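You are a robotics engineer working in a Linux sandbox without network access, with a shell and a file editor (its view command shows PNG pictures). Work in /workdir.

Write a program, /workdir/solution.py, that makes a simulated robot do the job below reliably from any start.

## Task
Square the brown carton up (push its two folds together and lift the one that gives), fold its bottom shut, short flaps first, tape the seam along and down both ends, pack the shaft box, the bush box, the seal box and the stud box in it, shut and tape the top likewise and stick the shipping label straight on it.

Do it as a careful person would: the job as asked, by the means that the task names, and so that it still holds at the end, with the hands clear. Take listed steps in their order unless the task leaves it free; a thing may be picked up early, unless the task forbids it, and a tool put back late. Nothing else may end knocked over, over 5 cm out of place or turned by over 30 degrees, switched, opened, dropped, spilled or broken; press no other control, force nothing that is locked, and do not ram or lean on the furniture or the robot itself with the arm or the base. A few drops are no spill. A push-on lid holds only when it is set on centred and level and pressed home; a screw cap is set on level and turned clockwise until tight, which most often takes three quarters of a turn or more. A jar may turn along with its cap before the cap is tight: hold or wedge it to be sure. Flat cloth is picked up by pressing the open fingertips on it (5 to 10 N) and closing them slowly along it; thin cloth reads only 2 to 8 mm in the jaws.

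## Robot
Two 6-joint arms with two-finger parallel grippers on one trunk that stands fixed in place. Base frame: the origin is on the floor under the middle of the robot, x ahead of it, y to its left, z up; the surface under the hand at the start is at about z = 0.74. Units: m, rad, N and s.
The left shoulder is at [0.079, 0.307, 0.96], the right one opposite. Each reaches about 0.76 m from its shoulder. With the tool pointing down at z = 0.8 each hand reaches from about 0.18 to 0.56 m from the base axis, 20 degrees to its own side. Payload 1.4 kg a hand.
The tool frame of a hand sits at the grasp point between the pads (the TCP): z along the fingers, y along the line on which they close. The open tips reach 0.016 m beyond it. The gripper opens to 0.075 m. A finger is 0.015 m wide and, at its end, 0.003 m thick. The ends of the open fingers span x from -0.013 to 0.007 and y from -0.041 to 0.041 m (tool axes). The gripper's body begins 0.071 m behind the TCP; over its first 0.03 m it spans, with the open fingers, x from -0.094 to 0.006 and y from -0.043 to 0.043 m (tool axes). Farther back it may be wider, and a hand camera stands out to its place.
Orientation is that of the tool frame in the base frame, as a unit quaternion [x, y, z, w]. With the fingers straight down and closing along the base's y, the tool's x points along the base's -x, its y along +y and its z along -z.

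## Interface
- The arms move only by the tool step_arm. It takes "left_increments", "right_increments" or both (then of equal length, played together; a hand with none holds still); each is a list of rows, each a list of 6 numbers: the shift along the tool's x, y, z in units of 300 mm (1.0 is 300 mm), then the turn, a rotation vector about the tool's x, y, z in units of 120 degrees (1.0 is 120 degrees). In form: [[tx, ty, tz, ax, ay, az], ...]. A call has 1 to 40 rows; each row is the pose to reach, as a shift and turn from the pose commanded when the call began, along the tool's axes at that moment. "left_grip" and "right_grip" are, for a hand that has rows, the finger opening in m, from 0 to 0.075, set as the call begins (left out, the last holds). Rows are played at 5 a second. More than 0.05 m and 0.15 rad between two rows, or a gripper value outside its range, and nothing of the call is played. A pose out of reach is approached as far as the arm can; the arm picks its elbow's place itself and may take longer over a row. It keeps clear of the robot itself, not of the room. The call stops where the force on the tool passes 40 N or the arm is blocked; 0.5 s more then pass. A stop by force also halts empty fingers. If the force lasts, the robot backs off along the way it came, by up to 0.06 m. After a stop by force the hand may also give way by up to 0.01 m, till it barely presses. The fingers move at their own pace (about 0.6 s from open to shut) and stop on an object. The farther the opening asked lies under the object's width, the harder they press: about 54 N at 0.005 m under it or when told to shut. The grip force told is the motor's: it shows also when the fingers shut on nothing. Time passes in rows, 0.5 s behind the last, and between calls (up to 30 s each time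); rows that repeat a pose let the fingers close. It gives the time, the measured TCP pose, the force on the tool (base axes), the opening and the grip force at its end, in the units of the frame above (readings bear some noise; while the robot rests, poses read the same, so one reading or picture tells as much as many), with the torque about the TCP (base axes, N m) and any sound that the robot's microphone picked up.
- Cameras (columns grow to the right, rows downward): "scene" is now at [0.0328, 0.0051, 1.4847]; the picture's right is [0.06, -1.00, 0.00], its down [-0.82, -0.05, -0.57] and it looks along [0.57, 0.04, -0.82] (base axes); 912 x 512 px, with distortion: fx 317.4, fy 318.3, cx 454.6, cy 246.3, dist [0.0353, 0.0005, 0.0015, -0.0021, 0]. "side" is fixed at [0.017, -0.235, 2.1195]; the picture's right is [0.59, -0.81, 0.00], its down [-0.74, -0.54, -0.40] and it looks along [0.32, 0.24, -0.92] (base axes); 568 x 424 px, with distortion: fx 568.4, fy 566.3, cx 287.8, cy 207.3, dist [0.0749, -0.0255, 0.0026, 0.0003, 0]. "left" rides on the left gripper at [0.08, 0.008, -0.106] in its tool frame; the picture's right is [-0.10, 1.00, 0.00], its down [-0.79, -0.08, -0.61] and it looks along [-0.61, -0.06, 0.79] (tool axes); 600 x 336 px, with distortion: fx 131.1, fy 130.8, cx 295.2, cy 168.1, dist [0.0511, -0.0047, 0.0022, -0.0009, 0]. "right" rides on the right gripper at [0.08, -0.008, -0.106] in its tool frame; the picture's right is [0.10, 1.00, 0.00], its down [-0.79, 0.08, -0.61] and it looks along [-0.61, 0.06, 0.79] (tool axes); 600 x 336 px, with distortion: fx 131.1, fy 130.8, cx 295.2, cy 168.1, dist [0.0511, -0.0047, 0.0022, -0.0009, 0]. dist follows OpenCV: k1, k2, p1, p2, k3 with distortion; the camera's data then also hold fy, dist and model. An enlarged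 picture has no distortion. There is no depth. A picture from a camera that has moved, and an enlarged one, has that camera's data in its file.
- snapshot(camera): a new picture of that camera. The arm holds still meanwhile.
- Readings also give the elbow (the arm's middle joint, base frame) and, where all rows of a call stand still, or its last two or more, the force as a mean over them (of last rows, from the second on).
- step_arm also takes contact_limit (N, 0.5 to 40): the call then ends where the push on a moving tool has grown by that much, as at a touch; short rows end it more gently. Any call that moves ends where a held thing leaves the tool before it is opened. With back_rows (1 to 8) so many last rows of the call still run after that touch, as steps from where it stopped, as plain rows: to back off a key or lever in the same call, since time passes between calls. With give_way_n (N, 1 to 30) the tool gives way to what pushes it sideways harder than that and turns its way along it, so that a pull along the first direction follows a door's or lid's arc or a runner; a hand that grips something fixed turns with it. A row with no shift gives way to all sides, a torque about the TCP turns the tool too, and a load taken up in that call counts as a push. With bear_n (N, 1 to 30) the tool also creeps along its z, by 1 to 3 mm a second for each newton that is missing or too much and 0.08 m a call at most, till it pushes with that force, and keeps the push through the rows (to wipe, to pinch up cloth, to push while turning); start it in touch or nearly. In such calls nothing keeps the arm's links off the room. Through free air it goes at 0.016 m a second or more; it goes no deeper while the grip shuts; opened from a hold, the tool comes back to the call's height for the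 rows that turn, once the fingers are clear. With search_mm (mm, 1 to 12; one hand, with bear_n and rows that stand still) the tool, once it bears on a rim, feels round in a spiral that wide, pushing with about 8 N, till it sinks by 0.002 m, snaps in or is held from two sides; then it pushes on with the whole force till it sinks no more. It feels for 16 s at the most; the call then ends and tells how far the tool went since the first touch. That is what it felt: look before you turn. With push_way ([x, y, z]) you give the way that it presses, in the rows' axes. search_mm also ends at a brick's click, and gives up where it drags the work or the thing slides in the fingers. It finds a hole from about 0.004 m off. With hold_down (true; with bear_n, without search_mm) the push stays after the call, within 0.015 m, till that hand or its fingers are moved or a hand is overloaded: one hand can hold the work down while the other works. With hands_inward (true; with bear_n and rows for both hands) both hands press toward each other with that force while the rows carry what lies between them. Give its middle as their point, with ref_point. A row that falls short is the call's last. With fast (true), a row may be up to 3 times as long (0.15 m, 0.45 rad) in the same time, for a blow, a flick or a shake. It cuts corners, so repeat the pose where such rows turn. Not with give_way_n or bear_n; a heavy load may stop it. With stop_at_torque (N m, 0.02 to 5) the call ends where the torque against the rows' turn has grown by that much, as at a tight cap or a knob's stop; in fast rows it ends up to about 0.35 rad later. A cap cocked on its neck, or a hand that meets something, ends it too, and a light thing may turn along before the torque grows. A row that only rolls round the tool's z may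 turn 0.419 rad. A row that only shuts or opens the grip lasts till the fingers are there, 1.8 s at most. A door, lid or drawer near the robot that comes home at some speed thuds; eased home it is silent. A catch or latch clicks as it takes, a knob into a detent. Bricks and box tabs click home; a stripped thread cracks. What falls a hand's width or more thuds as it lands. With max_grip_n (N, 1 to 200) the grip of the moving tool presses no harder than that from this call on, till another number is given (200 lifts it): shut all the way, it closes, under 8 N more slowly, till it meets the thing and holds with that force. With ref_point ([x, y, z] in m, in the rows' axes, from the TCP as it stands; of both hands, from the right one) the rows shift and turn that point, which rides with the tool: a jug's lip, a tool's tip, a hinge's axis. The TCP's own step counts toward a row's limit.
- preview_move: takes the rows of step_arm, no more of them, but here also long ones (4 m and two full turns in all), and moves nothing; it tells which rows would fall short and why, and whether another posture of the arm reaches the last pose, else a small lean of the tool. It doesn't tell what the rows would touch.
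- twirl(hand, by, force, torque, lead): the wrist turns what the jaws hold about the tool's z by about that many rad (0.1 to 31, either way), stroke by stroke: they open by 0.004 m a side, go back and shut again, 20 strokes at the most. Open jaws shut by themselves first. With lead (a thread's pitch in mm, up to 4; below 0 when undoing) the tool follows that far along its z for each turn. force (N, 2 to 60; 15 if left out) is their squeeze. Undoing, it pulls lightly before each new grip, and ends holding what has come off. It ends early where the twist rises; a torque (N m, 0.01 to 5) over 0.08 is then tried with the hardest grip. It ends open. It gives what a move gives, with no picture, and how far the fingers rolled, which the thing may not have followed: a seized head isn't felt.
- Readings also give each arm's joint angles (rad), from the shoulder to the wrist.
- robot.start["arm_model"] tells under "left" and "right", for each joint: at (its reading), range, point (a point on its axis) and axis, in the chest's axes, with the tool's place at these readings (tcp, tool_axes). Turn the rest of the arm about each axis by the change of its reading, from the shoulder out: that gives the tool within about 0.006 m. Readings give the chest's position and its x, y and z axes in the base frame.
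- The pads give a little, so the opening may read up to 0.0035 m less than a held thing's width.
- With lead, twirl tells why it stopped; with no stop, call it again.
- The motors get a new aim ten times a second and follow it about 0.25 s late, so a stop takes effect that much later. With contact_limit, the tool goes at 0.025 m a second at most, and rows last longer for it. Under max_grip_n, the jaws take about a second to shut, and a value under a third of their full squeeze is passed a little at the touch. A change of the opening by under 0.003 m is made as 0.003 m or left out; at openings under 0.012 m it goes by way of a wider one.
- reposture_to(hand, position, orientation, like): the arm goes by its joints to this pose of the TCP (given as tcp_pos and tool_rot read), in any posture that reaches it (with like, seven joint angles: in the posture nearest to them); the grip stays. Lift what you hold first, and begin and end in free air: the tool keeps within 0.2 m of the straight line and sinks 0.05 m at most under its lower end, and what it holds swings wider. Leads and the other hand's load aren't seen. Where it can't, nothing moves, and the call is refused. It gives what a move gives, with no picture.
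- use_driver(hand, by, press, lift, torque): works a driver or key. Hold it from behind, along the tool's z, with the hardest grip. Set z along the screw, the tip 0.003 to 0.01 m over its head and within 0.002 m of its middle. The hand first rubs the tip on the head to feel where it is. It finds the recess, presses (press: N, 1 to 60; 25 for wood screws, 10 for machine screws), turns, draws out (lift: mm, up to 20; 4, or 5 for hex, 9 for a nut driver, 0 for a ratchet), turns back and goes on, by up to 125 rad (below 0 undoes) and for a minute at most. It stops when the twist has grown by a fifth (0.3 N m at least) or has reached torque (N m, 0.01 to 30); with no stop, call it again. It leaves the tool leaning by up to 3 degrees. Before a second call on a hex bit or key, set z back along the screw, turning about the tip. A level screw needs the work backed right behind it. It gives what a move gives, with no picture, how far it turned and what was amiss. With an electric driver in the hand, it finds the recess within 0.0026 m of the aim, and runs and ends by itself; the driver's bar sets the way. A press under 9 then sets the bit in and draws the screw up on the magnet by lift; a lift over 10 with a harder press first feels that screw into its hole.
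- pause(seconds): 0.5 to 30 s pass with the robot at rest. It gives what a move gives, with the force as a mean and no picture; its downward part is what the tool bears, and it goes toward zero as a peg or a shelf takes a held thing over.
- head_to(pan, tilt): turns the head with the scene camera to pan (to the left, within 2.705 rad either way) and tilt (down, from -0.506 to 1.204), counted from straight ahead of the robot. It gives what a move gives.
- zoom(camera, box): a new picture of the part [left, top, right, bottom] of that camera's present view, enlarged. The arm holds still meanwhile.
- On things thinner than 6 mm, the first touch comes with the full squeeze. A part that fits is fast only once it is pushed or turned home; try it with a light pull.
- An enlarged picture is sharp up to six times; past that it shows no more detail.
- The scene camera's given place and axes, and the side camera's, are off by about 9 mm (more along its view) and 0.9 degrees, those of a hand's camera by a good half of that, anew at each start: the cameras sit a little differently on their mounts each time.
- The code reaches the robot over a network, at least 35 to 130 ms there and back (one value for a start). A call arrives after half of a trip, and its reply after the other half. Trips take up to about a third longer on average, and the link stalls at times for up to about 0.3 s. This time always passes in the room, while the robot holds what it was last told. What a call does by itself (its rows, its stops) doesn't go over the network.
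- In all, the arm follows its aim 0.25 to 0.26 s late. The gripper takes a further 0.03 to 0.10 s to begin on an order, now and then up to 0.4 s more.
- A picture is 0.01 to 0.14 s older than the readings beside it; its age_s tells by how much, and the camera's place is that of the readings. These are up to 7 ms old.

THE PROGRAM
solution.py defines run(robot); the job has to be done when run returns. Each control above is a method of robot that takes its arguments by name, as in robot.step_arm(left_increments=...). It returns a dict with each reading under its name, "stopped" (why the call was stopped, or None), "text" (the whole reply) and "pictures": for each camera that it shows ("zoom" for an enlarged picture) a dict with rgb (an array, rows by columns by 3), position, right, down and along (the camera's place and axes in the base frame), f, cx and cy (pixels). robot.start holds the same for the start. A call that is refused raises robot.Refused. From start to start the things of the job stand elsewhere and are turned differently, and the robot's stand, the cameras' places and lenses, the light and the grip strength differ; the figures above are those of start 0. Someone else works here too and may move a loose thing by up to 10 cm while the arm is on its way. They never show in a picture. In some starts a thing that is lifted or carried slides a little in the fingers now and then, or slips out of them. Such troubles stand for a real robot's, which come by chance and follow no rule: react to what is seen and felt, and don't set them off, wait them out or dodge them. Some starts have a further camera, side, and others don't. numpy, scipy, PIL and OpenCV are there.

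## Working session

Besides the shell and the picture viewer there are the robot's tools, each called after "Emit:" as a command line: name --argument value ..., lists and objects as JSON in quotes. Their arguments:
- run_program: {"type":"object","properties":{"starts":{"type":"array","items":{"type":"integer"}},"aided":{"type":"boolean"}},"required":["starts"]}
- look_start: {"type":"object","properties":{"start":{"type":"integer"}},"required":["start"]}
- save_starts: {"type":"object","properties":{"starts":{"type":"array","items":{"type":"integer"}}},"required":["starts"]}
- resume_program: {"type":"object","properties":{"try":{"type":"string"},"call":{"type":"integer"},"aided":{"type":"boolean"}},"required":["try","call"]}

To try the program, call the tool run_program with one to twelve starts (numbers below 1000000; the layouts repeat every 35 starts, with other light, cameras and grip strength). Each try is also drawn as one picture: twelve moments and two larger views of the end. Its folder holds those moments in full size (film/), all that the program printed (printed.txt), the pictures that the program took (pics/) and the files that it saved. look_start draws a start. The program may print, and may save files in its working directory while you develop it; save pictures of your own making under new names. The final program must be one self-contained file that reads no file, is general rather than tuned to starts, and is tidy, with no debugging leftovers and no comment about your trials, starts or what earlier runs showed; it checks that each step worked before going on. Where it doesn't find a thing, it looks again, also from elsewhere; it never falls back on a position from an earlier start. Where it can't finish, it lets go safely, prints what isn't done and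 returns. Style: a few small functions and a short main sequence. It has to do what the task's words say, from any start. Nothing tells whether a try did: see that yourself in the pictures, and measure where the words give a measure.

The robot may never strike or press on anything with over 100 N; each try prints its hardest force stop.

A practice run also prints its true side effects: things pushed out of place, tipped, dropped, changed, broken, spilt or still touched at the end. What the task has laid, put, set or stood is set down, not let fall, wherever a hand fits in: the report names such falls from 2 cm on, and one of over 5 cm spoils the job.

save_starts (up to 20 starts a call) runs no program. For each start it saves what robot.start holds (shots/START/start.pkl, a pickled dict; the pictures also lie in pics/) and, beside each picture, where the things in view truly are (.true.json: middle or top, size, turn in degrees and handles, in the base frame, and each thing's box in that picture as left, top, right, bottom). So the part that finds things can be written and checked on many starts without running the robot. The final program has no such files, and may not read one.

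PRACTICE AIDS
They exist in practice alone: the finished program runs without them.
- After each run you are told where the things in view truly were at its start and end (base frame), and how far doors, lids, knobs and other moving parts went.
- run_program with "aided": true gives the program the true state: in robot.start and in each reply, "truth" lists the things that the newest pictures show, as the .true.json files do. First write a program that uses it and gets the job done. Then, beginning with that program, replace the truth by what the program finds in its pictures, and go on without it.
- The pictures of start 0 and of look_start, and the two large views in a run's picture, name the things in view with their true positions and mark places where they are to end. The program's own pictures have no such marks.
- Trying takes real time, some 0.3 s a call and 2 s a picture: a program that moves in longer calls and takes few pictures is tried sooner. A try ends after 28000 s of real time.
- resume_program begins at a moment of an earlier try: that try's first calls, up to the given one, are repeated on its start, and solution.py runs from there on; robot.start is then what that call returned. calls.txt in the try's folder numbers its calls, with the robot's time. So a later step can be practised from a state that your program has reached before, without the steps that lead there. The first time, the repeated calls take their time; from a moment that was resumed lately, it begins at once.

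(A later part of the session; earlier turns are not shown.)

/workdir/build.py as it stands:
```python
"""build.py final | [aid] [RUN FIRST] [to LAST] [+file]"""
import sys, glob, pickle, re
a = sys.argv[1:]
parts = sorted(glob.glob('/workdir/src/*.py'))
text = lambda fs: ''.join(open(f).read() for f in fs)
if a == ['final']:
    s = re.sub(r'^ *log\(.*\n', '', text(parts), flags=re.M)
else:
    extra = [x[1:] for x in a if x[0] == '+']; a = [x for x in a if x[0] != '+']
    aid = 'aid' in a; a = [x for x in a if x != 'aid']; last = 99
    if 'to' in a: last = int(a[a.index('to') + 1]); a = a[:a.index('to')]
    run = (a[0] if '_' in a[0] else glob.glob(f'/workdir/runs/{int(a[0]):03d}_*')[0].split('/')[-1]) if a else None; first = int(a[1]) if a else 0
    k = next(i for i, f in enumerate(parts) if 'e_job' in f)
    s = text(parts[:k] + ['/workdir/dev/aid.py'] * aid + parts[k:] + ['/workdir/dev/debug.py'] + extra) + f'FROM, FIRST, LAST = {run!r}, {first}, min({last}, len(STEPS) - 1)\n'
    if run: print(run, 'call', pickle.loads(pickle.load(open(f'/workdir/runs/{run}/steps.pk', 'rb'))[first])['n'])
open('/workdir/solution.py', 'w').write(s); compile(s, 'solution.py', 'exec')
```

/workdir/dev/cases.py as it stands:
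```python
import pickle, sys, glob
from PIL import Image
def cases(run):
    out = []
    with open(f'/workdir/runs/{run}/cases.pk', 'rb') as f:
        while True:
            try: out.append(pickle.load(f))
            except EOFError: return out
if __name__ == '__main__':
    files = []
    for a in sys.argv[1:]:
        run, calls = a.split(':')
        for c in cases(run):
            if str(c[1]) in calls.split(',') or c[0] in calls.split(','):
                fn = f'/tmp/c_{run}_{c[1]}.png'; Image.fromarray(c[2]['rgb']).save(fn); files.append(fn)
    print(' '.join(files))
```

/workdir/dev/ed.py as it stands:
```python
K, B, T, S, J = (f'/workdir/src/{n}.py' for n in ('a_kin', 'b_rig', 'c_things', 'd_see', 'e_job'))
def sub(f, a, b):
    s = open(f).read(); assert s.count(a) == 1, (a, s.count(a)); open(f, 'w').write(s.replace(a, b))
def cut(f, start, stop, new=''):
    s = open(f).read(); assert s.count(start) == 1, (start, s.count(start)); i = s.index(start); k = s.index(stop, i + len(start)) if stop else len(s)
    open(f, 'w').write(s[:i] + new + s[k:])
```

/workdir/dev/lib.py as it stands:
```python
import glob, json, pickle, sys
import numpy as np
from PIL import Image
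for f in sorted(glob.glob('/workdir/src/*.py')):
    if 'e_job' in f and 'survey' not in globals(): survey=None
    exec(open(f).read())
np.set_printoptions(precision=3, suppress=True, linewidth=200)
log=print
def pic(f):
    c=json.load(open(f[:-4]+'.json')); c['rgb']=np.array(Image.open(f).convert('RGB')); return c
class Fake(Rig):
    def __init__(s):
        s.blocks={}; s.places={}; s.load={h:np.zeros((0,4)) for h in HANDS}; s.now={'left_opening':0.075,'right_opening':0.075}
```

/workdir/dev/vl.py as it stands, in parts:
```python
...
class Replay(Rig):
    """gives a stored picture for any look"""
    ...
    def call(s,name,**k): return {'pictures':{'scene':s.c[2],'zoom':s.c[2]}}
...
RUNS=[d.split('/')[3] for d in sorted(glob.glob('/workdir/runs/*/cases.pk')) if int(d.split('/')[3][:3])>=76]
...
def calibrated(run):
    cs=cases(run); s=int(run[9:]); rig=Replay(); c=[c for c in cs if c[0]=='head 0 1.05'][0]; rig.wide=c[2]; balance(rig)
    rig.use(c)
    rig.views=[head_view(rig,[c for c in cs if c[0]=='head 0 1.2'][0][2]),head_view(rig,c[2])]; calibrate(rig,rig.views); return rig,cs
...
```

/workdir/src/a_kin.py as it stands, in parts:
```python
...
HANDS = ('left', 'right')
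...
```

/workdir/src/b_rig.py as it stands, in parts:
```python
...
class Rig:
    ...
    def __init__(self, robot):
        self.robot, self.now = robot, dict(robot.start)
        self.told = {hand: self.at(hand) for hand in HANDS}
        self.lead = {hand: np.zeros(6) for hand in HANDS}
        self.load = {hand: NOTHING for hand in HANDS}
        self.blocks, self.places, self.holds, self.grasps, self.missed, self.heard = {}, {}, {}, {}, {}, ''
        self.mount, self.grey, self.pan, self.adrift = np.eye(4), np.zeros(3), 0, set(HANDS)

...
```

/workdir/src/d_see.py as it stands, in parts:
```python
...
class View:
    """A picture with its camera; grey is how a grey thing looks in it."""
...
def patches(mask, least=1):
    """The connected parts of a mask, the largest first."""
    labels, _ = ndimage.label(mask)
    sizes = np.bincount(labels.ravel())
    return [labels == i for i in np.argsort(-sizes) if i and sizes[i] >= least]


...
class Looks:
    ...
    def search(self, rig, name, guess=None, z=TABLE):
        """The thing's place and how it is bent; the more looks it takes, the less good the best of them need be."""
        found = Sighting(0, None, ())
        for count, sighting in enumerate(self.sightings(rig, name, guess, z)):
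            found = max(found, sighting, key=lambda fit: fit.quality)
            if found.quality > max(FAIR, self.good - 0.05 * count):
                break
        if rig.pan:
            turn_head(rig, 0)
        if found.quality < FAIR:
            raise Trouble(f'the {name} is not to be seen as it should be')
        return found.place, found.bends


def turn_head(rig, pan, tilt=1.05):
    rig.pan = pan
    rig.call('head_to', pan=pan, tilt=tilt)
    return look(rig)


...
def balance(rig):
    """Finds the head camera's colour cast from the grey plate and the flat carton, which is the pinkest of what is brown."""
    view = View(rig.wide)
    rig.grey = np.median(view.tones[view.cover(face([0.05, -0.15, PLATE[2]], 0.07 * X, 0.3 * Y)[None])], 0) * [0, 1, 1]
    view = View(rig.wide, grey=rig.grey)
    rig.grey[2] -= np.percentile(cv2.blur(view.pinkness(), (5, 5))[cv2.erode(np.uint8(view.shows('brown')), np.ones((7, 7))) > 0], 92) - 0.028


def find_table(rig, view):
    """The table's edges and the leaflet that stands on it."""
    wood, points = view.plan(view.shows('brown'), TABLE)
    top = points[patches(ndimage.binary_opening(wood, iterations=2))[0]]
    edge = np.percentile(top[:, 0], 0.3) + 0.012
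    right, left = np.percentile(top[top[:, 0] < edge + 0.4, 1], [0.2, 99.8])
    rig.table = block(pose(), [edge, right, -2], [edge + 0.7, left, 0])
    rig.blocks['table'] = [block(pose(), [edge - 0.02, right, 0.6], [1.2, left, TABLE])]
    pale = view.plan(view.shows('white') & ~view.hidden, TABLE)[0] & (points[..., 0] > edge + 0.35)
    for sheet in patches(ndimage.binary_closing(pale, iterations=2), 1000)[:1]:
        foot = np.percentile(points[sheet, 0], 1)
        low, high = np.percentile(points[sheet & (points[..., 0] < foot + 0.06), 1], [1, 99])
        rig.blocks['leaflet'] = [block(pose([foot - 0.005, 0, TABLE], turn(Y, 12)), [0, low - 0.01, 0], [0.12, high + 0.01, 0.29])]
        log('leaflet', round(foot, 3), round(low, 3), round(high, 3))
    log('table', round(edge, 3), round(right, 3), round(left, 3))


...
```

Emit:
run_program --starts '[53,52]' --aided true

```text
start 53: the program ran to its end; ended at 73 s after 59 calls; force stops 0; side effects: none; picture: runs/080_start53/film.png
truly, at the start (base frame, m): shaft box middle [0.563, 0.183, 0.765], turned -11.0 degrees; brown carton inside top [0.315, 0.145, 0.828], turned -90.0 degrees; bush box middle [0.574, 0.326, 0.757], turned -44.0 degrees; seal box middle [0.405, 0.442, 0.753], turned -8.0 degrees; stud box middle [0.222, 0.323, 0.754], turned 86.0 degrees; shipping label middle [0.315, -0.41, 0.815], turned -90.0 degrees; label feeder middle [0.341, -0.41, 0.777], turned -90.0 degrees; red tape gun middle [0.379, -0.251, 0.769], turned 2.0 degrees; brown carton left bottom flap middle [0.27, 0.18, 0.749], turned to 0.0 degrees (shut 90.0, open 0.0); brown carton left wall middle [0.36, 0.18, 0.749], turned to 2.0 degrees (shut 90.0, open 0.0); brown carton front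 bottom flap middle [0.266, 0.145, 0.742], turned to 0.0 degrees (shut 90.0, open 0.0); brown carton left top flap middle [0.45, 0.18, 0.749], turned to 0.0 degrees (shut 90.0, open 0.0); brown carton front top flap middle [0.454, 0.145, 0.742], turned to 0.0 degrees (shut 90.0, open 0.0); brown carton right bottom flap middle [0.27, -0.06, 0.745], turned to -0.0 degrees (shut 90.0, open 0.0); brown carton right wall middle [0.36, -0.06, 0.745], turned to 2.0 degrees (shut 90.0, open 0.0); brown carton right top flap middle [0.45, -0.06, 0.745], turned to -0.0 degrees (shut 90.0, open 0.0)
truly, at the end (base frame, m): brown carton middle [0.36, 0.145, 0.742], turned -90.0 degrees; shaft box middle [0.563, 0.183, 0.765], turned -11.0 degrees; brown carton inside top [0.315, 0.145, 0.828], turned -90.0 degrees; bush box middle [0.574, 0.326, 0.757], turned -44.0 degrees; seal box middle [0.405, 0.442, 0.753], turned -8.0 degrees; stud box middle [0.222, 0.323, 0.754], turned 86.0 degrees; shipping label middle [0.315, -0.41, 0.815], turned -90.0 degrees; red tape gun middle [0.366, -0.565, 0.769], turned 178.0 degrees; label feeder middle [0.341, -0.41, 0.777], turned -90.0 degrees; paint marker middle [0.791, -0.472, 0.747], turned -70.0 degrees
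truly, parts that move: brown carton left bottom flap turns from 90 (shut) to 0 (open) degrees: 0 at the start, 0 to 0 on the way, 0 at the end; brown carton left wall turns from 90 (shut) to 0 (open) degrees: 2 at the start, 2 to 2 on the way, 2 at the end; brown carton front bottom flap turns from 90 (shut) to 0 (open) degrees: 0 at the start, 0 to 0 on the way, 0 at the end; brown carton left top flap turns from 90 (shut) to 0 (open) degrees: 0 at the start, 0 to 0 on the way, 0 at the end; brown carton front top flap turns from 90 (shut) to 0 (open) degrees: 0 at the start, 0 to 0 on the way, 0 at the end; brown carton right bottom flap turns from 90 (shut) to 0 (open) degrees: -0 at the start, -0 to -0 on the way, 0 at the end; brown carton right wall turns from 90 (shut) to 0 (open) degrees: 2 at the start, 2 to 2 on the way, 2 at the end; brown carton right top flap turns from 90 (shut) to 0 (open) degrees: -0 at the start, -0 to -0 on the way, -0 at the end

start 52: the program ran to its end; ended at 76 s after 59 calls; force stops 0; side effects: none; picture: runs/080_start52/film.png
truly, at the start (base frame, m): brown carton middle [0.482, 0.13, 0.742], turned -74.0 degrees; shaft box middle [0.651, 0.369, 0.765], turned 110.0 degrees; brown carton inside top [0.439, 0.118, 0.828], turned -74.0 degrees; bush box middle [0.532, 0.386, 0.757], turned -13.0 degrees; seal box middle [0.43, 0.497, 0.753], turned 56.0 degrees; stud box middle [0.415, 0.353, 0.754], turned -141.0 degrees; shipping label middle [0.49, -0.463, 0.815], turned -71.0 degrees; brown carton back bottom flap middle [0.439, -0.059, 0.752], turned to 0.0 degrees (shut 90.0, open 0.0); brown carton left bottom flap middle [0.386, 0.139, 0.749], turned to 0.0 degrees (shut 90.0, open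 0.0); brown carton front bottom flap middle [0.392, 0.104, 0.742], turned to 0.0 degrees (shut 90.0, open 0.0); brown carton left wall middle [0.472, 0.164, 0.749], turned to 2.0 degrees (shut 90.0, open 0.0); brown carton left top flap middle [0.559, 0.189, 0.749], turned to 0.0 degrees (shut 90.0, open 0.0); brown carton back wall middle [0.529, -0.033, 0.752], turned to 178.0 degrees (shut 90.0, open 0.0); brown carton front top flap middle [0.572, 0.156, 0.742], turned to 0.0 degrees (shut 90.0, open 0.0); brown carton back top flap middle [0.619, -0.007, 0.752], turned to 0.0 degrees (shut 90.0, open 0.0)
truly, at the end (base frame, m): brown carton middle [0.482, 0.13, 0.742], turned -74.0 degrees; shaft box middle [0.651, 0.369, 0.765], turned 110.0 degrees; brown carton inside top [0.439, 0.118, 0.829], turned -74.0 degrees; bush box middle [0.532, 0.386, 0.757], turned -13.0 degrees; seal box middle [0.43, 0.497, 0.753], turned 56.0 degrees; stud box middle [0.415, 0.353, 0.754], turned -141.0 degrees; shipping label middle [0.49, -0.463, 0.815], turned -71.0 degrees; red tape gun middle [0.495, -0.329, 0.769], turned -179.0 degrees; label feeder middle [0.515, -0.455, 0.777], turned -71.0 degrees; brown carton right bottom flap middle [0.453, -0.092, 0.745], turned to 0.0 degrees (shut 90.0, open 0.0); brown carton right wall middle [0.539, -0.067, 0.745], turned to 2.0 degrees (shut 90.0, open 0.0); brown carton back bottom flap middle [0.439, -0.059, 0.751], turned to 0.4 degrees (shut 90.0, open 0.0); brown carton back wall middle [0.529, -0.033, 0.752], turned to 178.0 degrees (shut 90.0, open 0.0); brown carton right top flap middle [0.625, -0.042, 0.745], turned to -0.0 degrees (shut 90.0, open 0.0); brown carton back top flap middle [0.619, -0.007, 0.752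], turned to 0.0 degrees (shut 90.0, open 0.0); paint marker middle [0.941, -0.472, 0.747], turned -70.0 degrees
truly, parts that move: brown carton back bottom flap turns from 90 (shut) to 0 (open) degrees: 0 at the start, 0 to 0.4 on the way, 0.4 at the end; brown carton left bottom flap turns from 90 (shut) to 0 (open) degrees: 0 at the start, 0 to 0 on the way, 0 at the end; brown carton front bottom flap turns from 90 (shut) to 0 (open) degrees: 0 at the start, 0 to 0 on the way, 0 at the end; brown carton left wall turns from 90 (shut) to 0 (open) degrees: 2 at the start, 2 to 2 on the way, 2 at the end; brown carton left top flap turns from 90 (shut) to 0 (open) degrees: 0 at the start, 0 to 0 on the way, 0 at the end; brown carton back wall turns from 90 (shut) to 0 (open) degrees: 178 at the start, 178 to 178 on the way, 178 at the end; brown carton front top flap turns from 90 (shut) to 0 (open) degrees: 0 at the start, 0 to 0 on the way, -0 at the end; brown carton back top flap turns from 90 (shut) to 0 (open) degrees: 0 at the start, 0 to 0 on the way, 0 at the end
```

```bash
cd /workdir; cut -c1-200 runs/080_start53/o.txt; cut -c1-200 runs/080_start52/o.txt
```

```text
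== 0 looking over the table: call 0 t 0 cpu 0 real 0
mount [-0.275  0.355 -0.861  1.013  0.327  0.792] [0.003 0.036 0.071 0.087 0.154 0.209 0.24  0.305 0.35  0.488 1.13 ] 
leaflet 0.596 0.174 0.222
table 0.192 -0.638 0.658
   match [0.36  0.143 0.133 3.677] 0.72 1.0 tube @11
tube (0.360 0.149 0) 2.0 off [ 0.4 -6.4  0.   0.1] 1.7
   match [ 0.317 -0.412 -0.5  ] 0.9 1.0 label @14
label (0.315 -0.410 0) off [ 2.1 -1.6  0.  -0.5]
   match [ 0.381 -0.252  2.   ] 0.98 1.0 gun @17
gun (0.379 -0.251 2) 0 off [ 1.6 -0.9  0.   0. ]
   match [  0.568   0.183 -10.5  ] 0.95 1.0 shaft box @20
shaft box (0.563 0.183 -11) 0 off [ 4.8 -0.4  0.   0.5]
   match [  0.579   0.325 -44.5  ] 0.95 1.0 bush box @23
bush box (0.574 0.326 -44) 0 off [ 5.4 -0.6  0.  -0.5]
   match [ 0.408  0.441 -7.5  ] 0.97 1.0 seal box @26
seal box (0.405 0.442 -8) 0 off [ 2.8 -0.6  0.   0.5]
   match [ 0.224  0.321 85.5  ] 0.94 1.0 stud box @29
stud box (0.222 0.323 86) 0 off [ 2.  -1.6  0.  -0.5]
== 1 readying the tape gun: call 29 t 22 cpu 4 real 83
   match [ 0.381 -0.252  2.   ] 0.98 1.0 gun @30
gun (0.379 -0.251 2) 0 off [ 1.6 -0.9  0.   0. ]
   match [ 0.377 -0.253  2.   ] 0.89 0.99 gun @32
has_moved gun False 2
   match [  0.371  -0.071 -50.5  ] 0.93 0.46 gun @44
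   match [  0.37   -0.074 -52.   ] 0.99 1.0 gun @46
gun (0.368 -0.073 -52) 2 off [ 2.1 -0.6  8.   0. ]
   match [  0.371  -0.074 -49.5  ] 0.95 0.79 gun @48
has_moved gun False 8
== 2 end: call 59 t 73 real 268
== 0 looking over the table: call 0 t 0 cpu 0 real 0
mount [ 0.76   0.889 -1.1    1.932 -0.611 -1.293] [0.004 0.04  0.076 0.12  0.17  0.246 0.334 0.365 0.574] 
leaflet 0.796 -0.074 0.35
table 0.324 -0.638 0.654
   match [ 0.481  0.13  16.477  1.752] 0.75 1.0 tube @11
tube (0.481 0.132 16) 2.0 off [-0.  -2.3  0.   0.2] -0.2
   match [ 0.491 -0.464 19.   ] 0.9 1.0 label @14
label (0.490 -0.463 19) off [ 0.9 -0.6  0.   0. ]
   match [ 0.598 -0.252 -9.   ] 0.99 1.0 gun @17
gun no truth (0.598 -0.252 -9)
   match [  0.648   0.367 -68.   ] 0.96 1.0 shaft box @20
shaft box (0.651 0.369 110) 0 off [-3.1 -2.5  0.   2. ]
   match [  0.53    0.384 -12.   ] 0.93 1.0 bush box @23
bush box (0.532 0.386 -13) 0 off [-1.8 -2.2  0.   1. ]
   match [ 0.428  0.493 56.   ] 0.95 1.0 seal box @26
seal box (0.430 0.497 56) 0 off [-2.  -3.6  0.   0. ]
   match [ 0.414  0.352 39.   ] 0.96 1.0 stud box @29
stud box (0.415 0.353 -141) 0 off [-0.7 -0.7  0.   0. ]
== 1 readying the tape gun: call 29 t 24 cpu 4 real 91
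   match [ 0.598 -0.252 -9.   ] 0.98 1.0 gun @30
gun no truth (0.598 -0.252 -9)
   match [ 0.604 -0.255 -8.5  ] 0.95 0.98 gun @32
has_moved gun False 1
   match [  0.477  -0.096 -60.   ] 0.96 0.59 gun @44
   match [  0.477  -0.097 -60.   ] 0.97 1.0 gun @46
gun (0.477 -0.098 -60) 2 off [-0.4  1.1  8.   0. ]
   match [  0.48   -0.088 -59.5  ] 0.97 0.82 gun @48
has_moved gun False 8
== 2 end: call 59 t 76 real 274
```

View /workdir/runs/080_start53/pics/008_scene.png

```text
The path /workdir/runs/080_start53/pics/008_scene.png does not exist. Please provide a valid path.
```

```bash
cd /workdir; ls runs/080_start53/pics | grep png | head -12; cp runs/080_start53/pics/$(ls runs/080_start53/pics | grep 'scene.png' | sed -n 3p) v/a.png
```

```text
000_left.png
000_right.png
000_scene.png
000_side.png
007_scene.png
009_scene.png
011_scene.png
012_zoom.png
014_scene.png
015_zoom.png
017_scene.png
018_zoom.png
```

View /workdir/v/a.png

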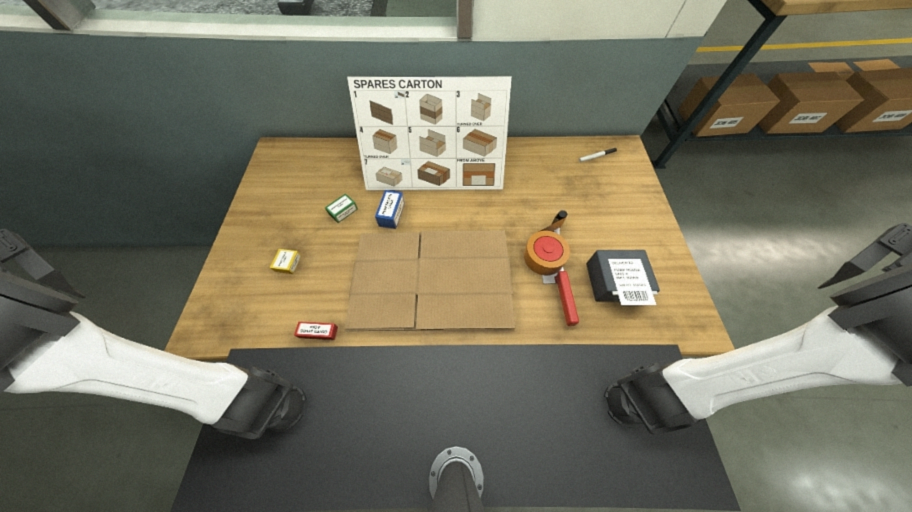

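```bash
cd /workdir; cat > /tmp/e7.py <<'EOF'
exec(open('/workdir/dev/ed.py').read())
sub(S, "    for sheet in patches(ndimage.binary_closing(pale, iterations=2), 1000)[:1]:", "    pale = ndimage.binary_fill_holes(ndimage.binary_closing(pale, iterations=3))\n    for sheet in patches(ndimage.binary_opening(pale, np.ones((3, 40))), 1000)[:1]:")
sub(S, '''    rig.pan = pan
    rig.call('head_to', pan=pan, tilt=tilt)
''', '''    if rig.head != (pan, tilt):
        rig.head = pan, tilt
        rig.call('head_to', pan=pan, tilt=tilt)
''')
sub(S, "        if rig.pan:\n", "        if rig.head[0]:\n")
sub(B, "self.mount, self.grey, self.pan, self.adrift = np.eye(4), np.zeros(3), 0, set(HANDS)", "self.mount, self.grey, self.head, self.adrift = np.eye(4), np.zeros(3), None, set(HANDS)")
EOF
python3 /tmp/e7.py; sed -i 's/s.pan=0/s.head=(0,1.05)/' dev/vl.py; cat > /tmp/t5.py <<'EOF'
exec(open('/workdir/dev/vl.py').read())
log = lambda *a: a[0] in ('leaflet',) and print(*a)
for run in RUNS:
    if run.startswith('080'):
        rig = Replay(); rig.wide = pic(f'/workdir/runs/{run}/pics/009_scene.png'); balance(rig); print(run, end=' '); find_table(rig, View(rig.wide, grey=rig.grey))
    elif run.startswith('078'):
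        rig, cs = calibrated(run); print(run, end=' '); find_table(rig, rig.views[1])
EOF
python3 /tmp/t5.py; python3 build.py aid
```

```text
078_start1 leaflet 0.804 -0.182 0.242
078_start10 leaflet 0.796 -0.152 0.268
078_start12 leaflet 0.576 -0.002 0.43
078_start14 leaflet 0.668 -0.042 0.386
078_start19 leaflet 0.624 -0.258 0.166
078_start21 leaflet 0.864 -0.158 0.27
078_start24 leaflet 0.672 -0.154 0.278
078_start26 leaflet 0.82 -0.074 0.362
078_start34 leaflet 0.72 0.09 0.522
078_start4 leaflet 0.58 -0.154 0.262
078_start7 leaflet 0.764 -0.246 0.186
078_start8 leaflet 0.752 -0.106 0.322
080_start52 leaflet 0.78 -0.078 0.334
080_start53 leaflet 0.656 -0.146 0.274
```

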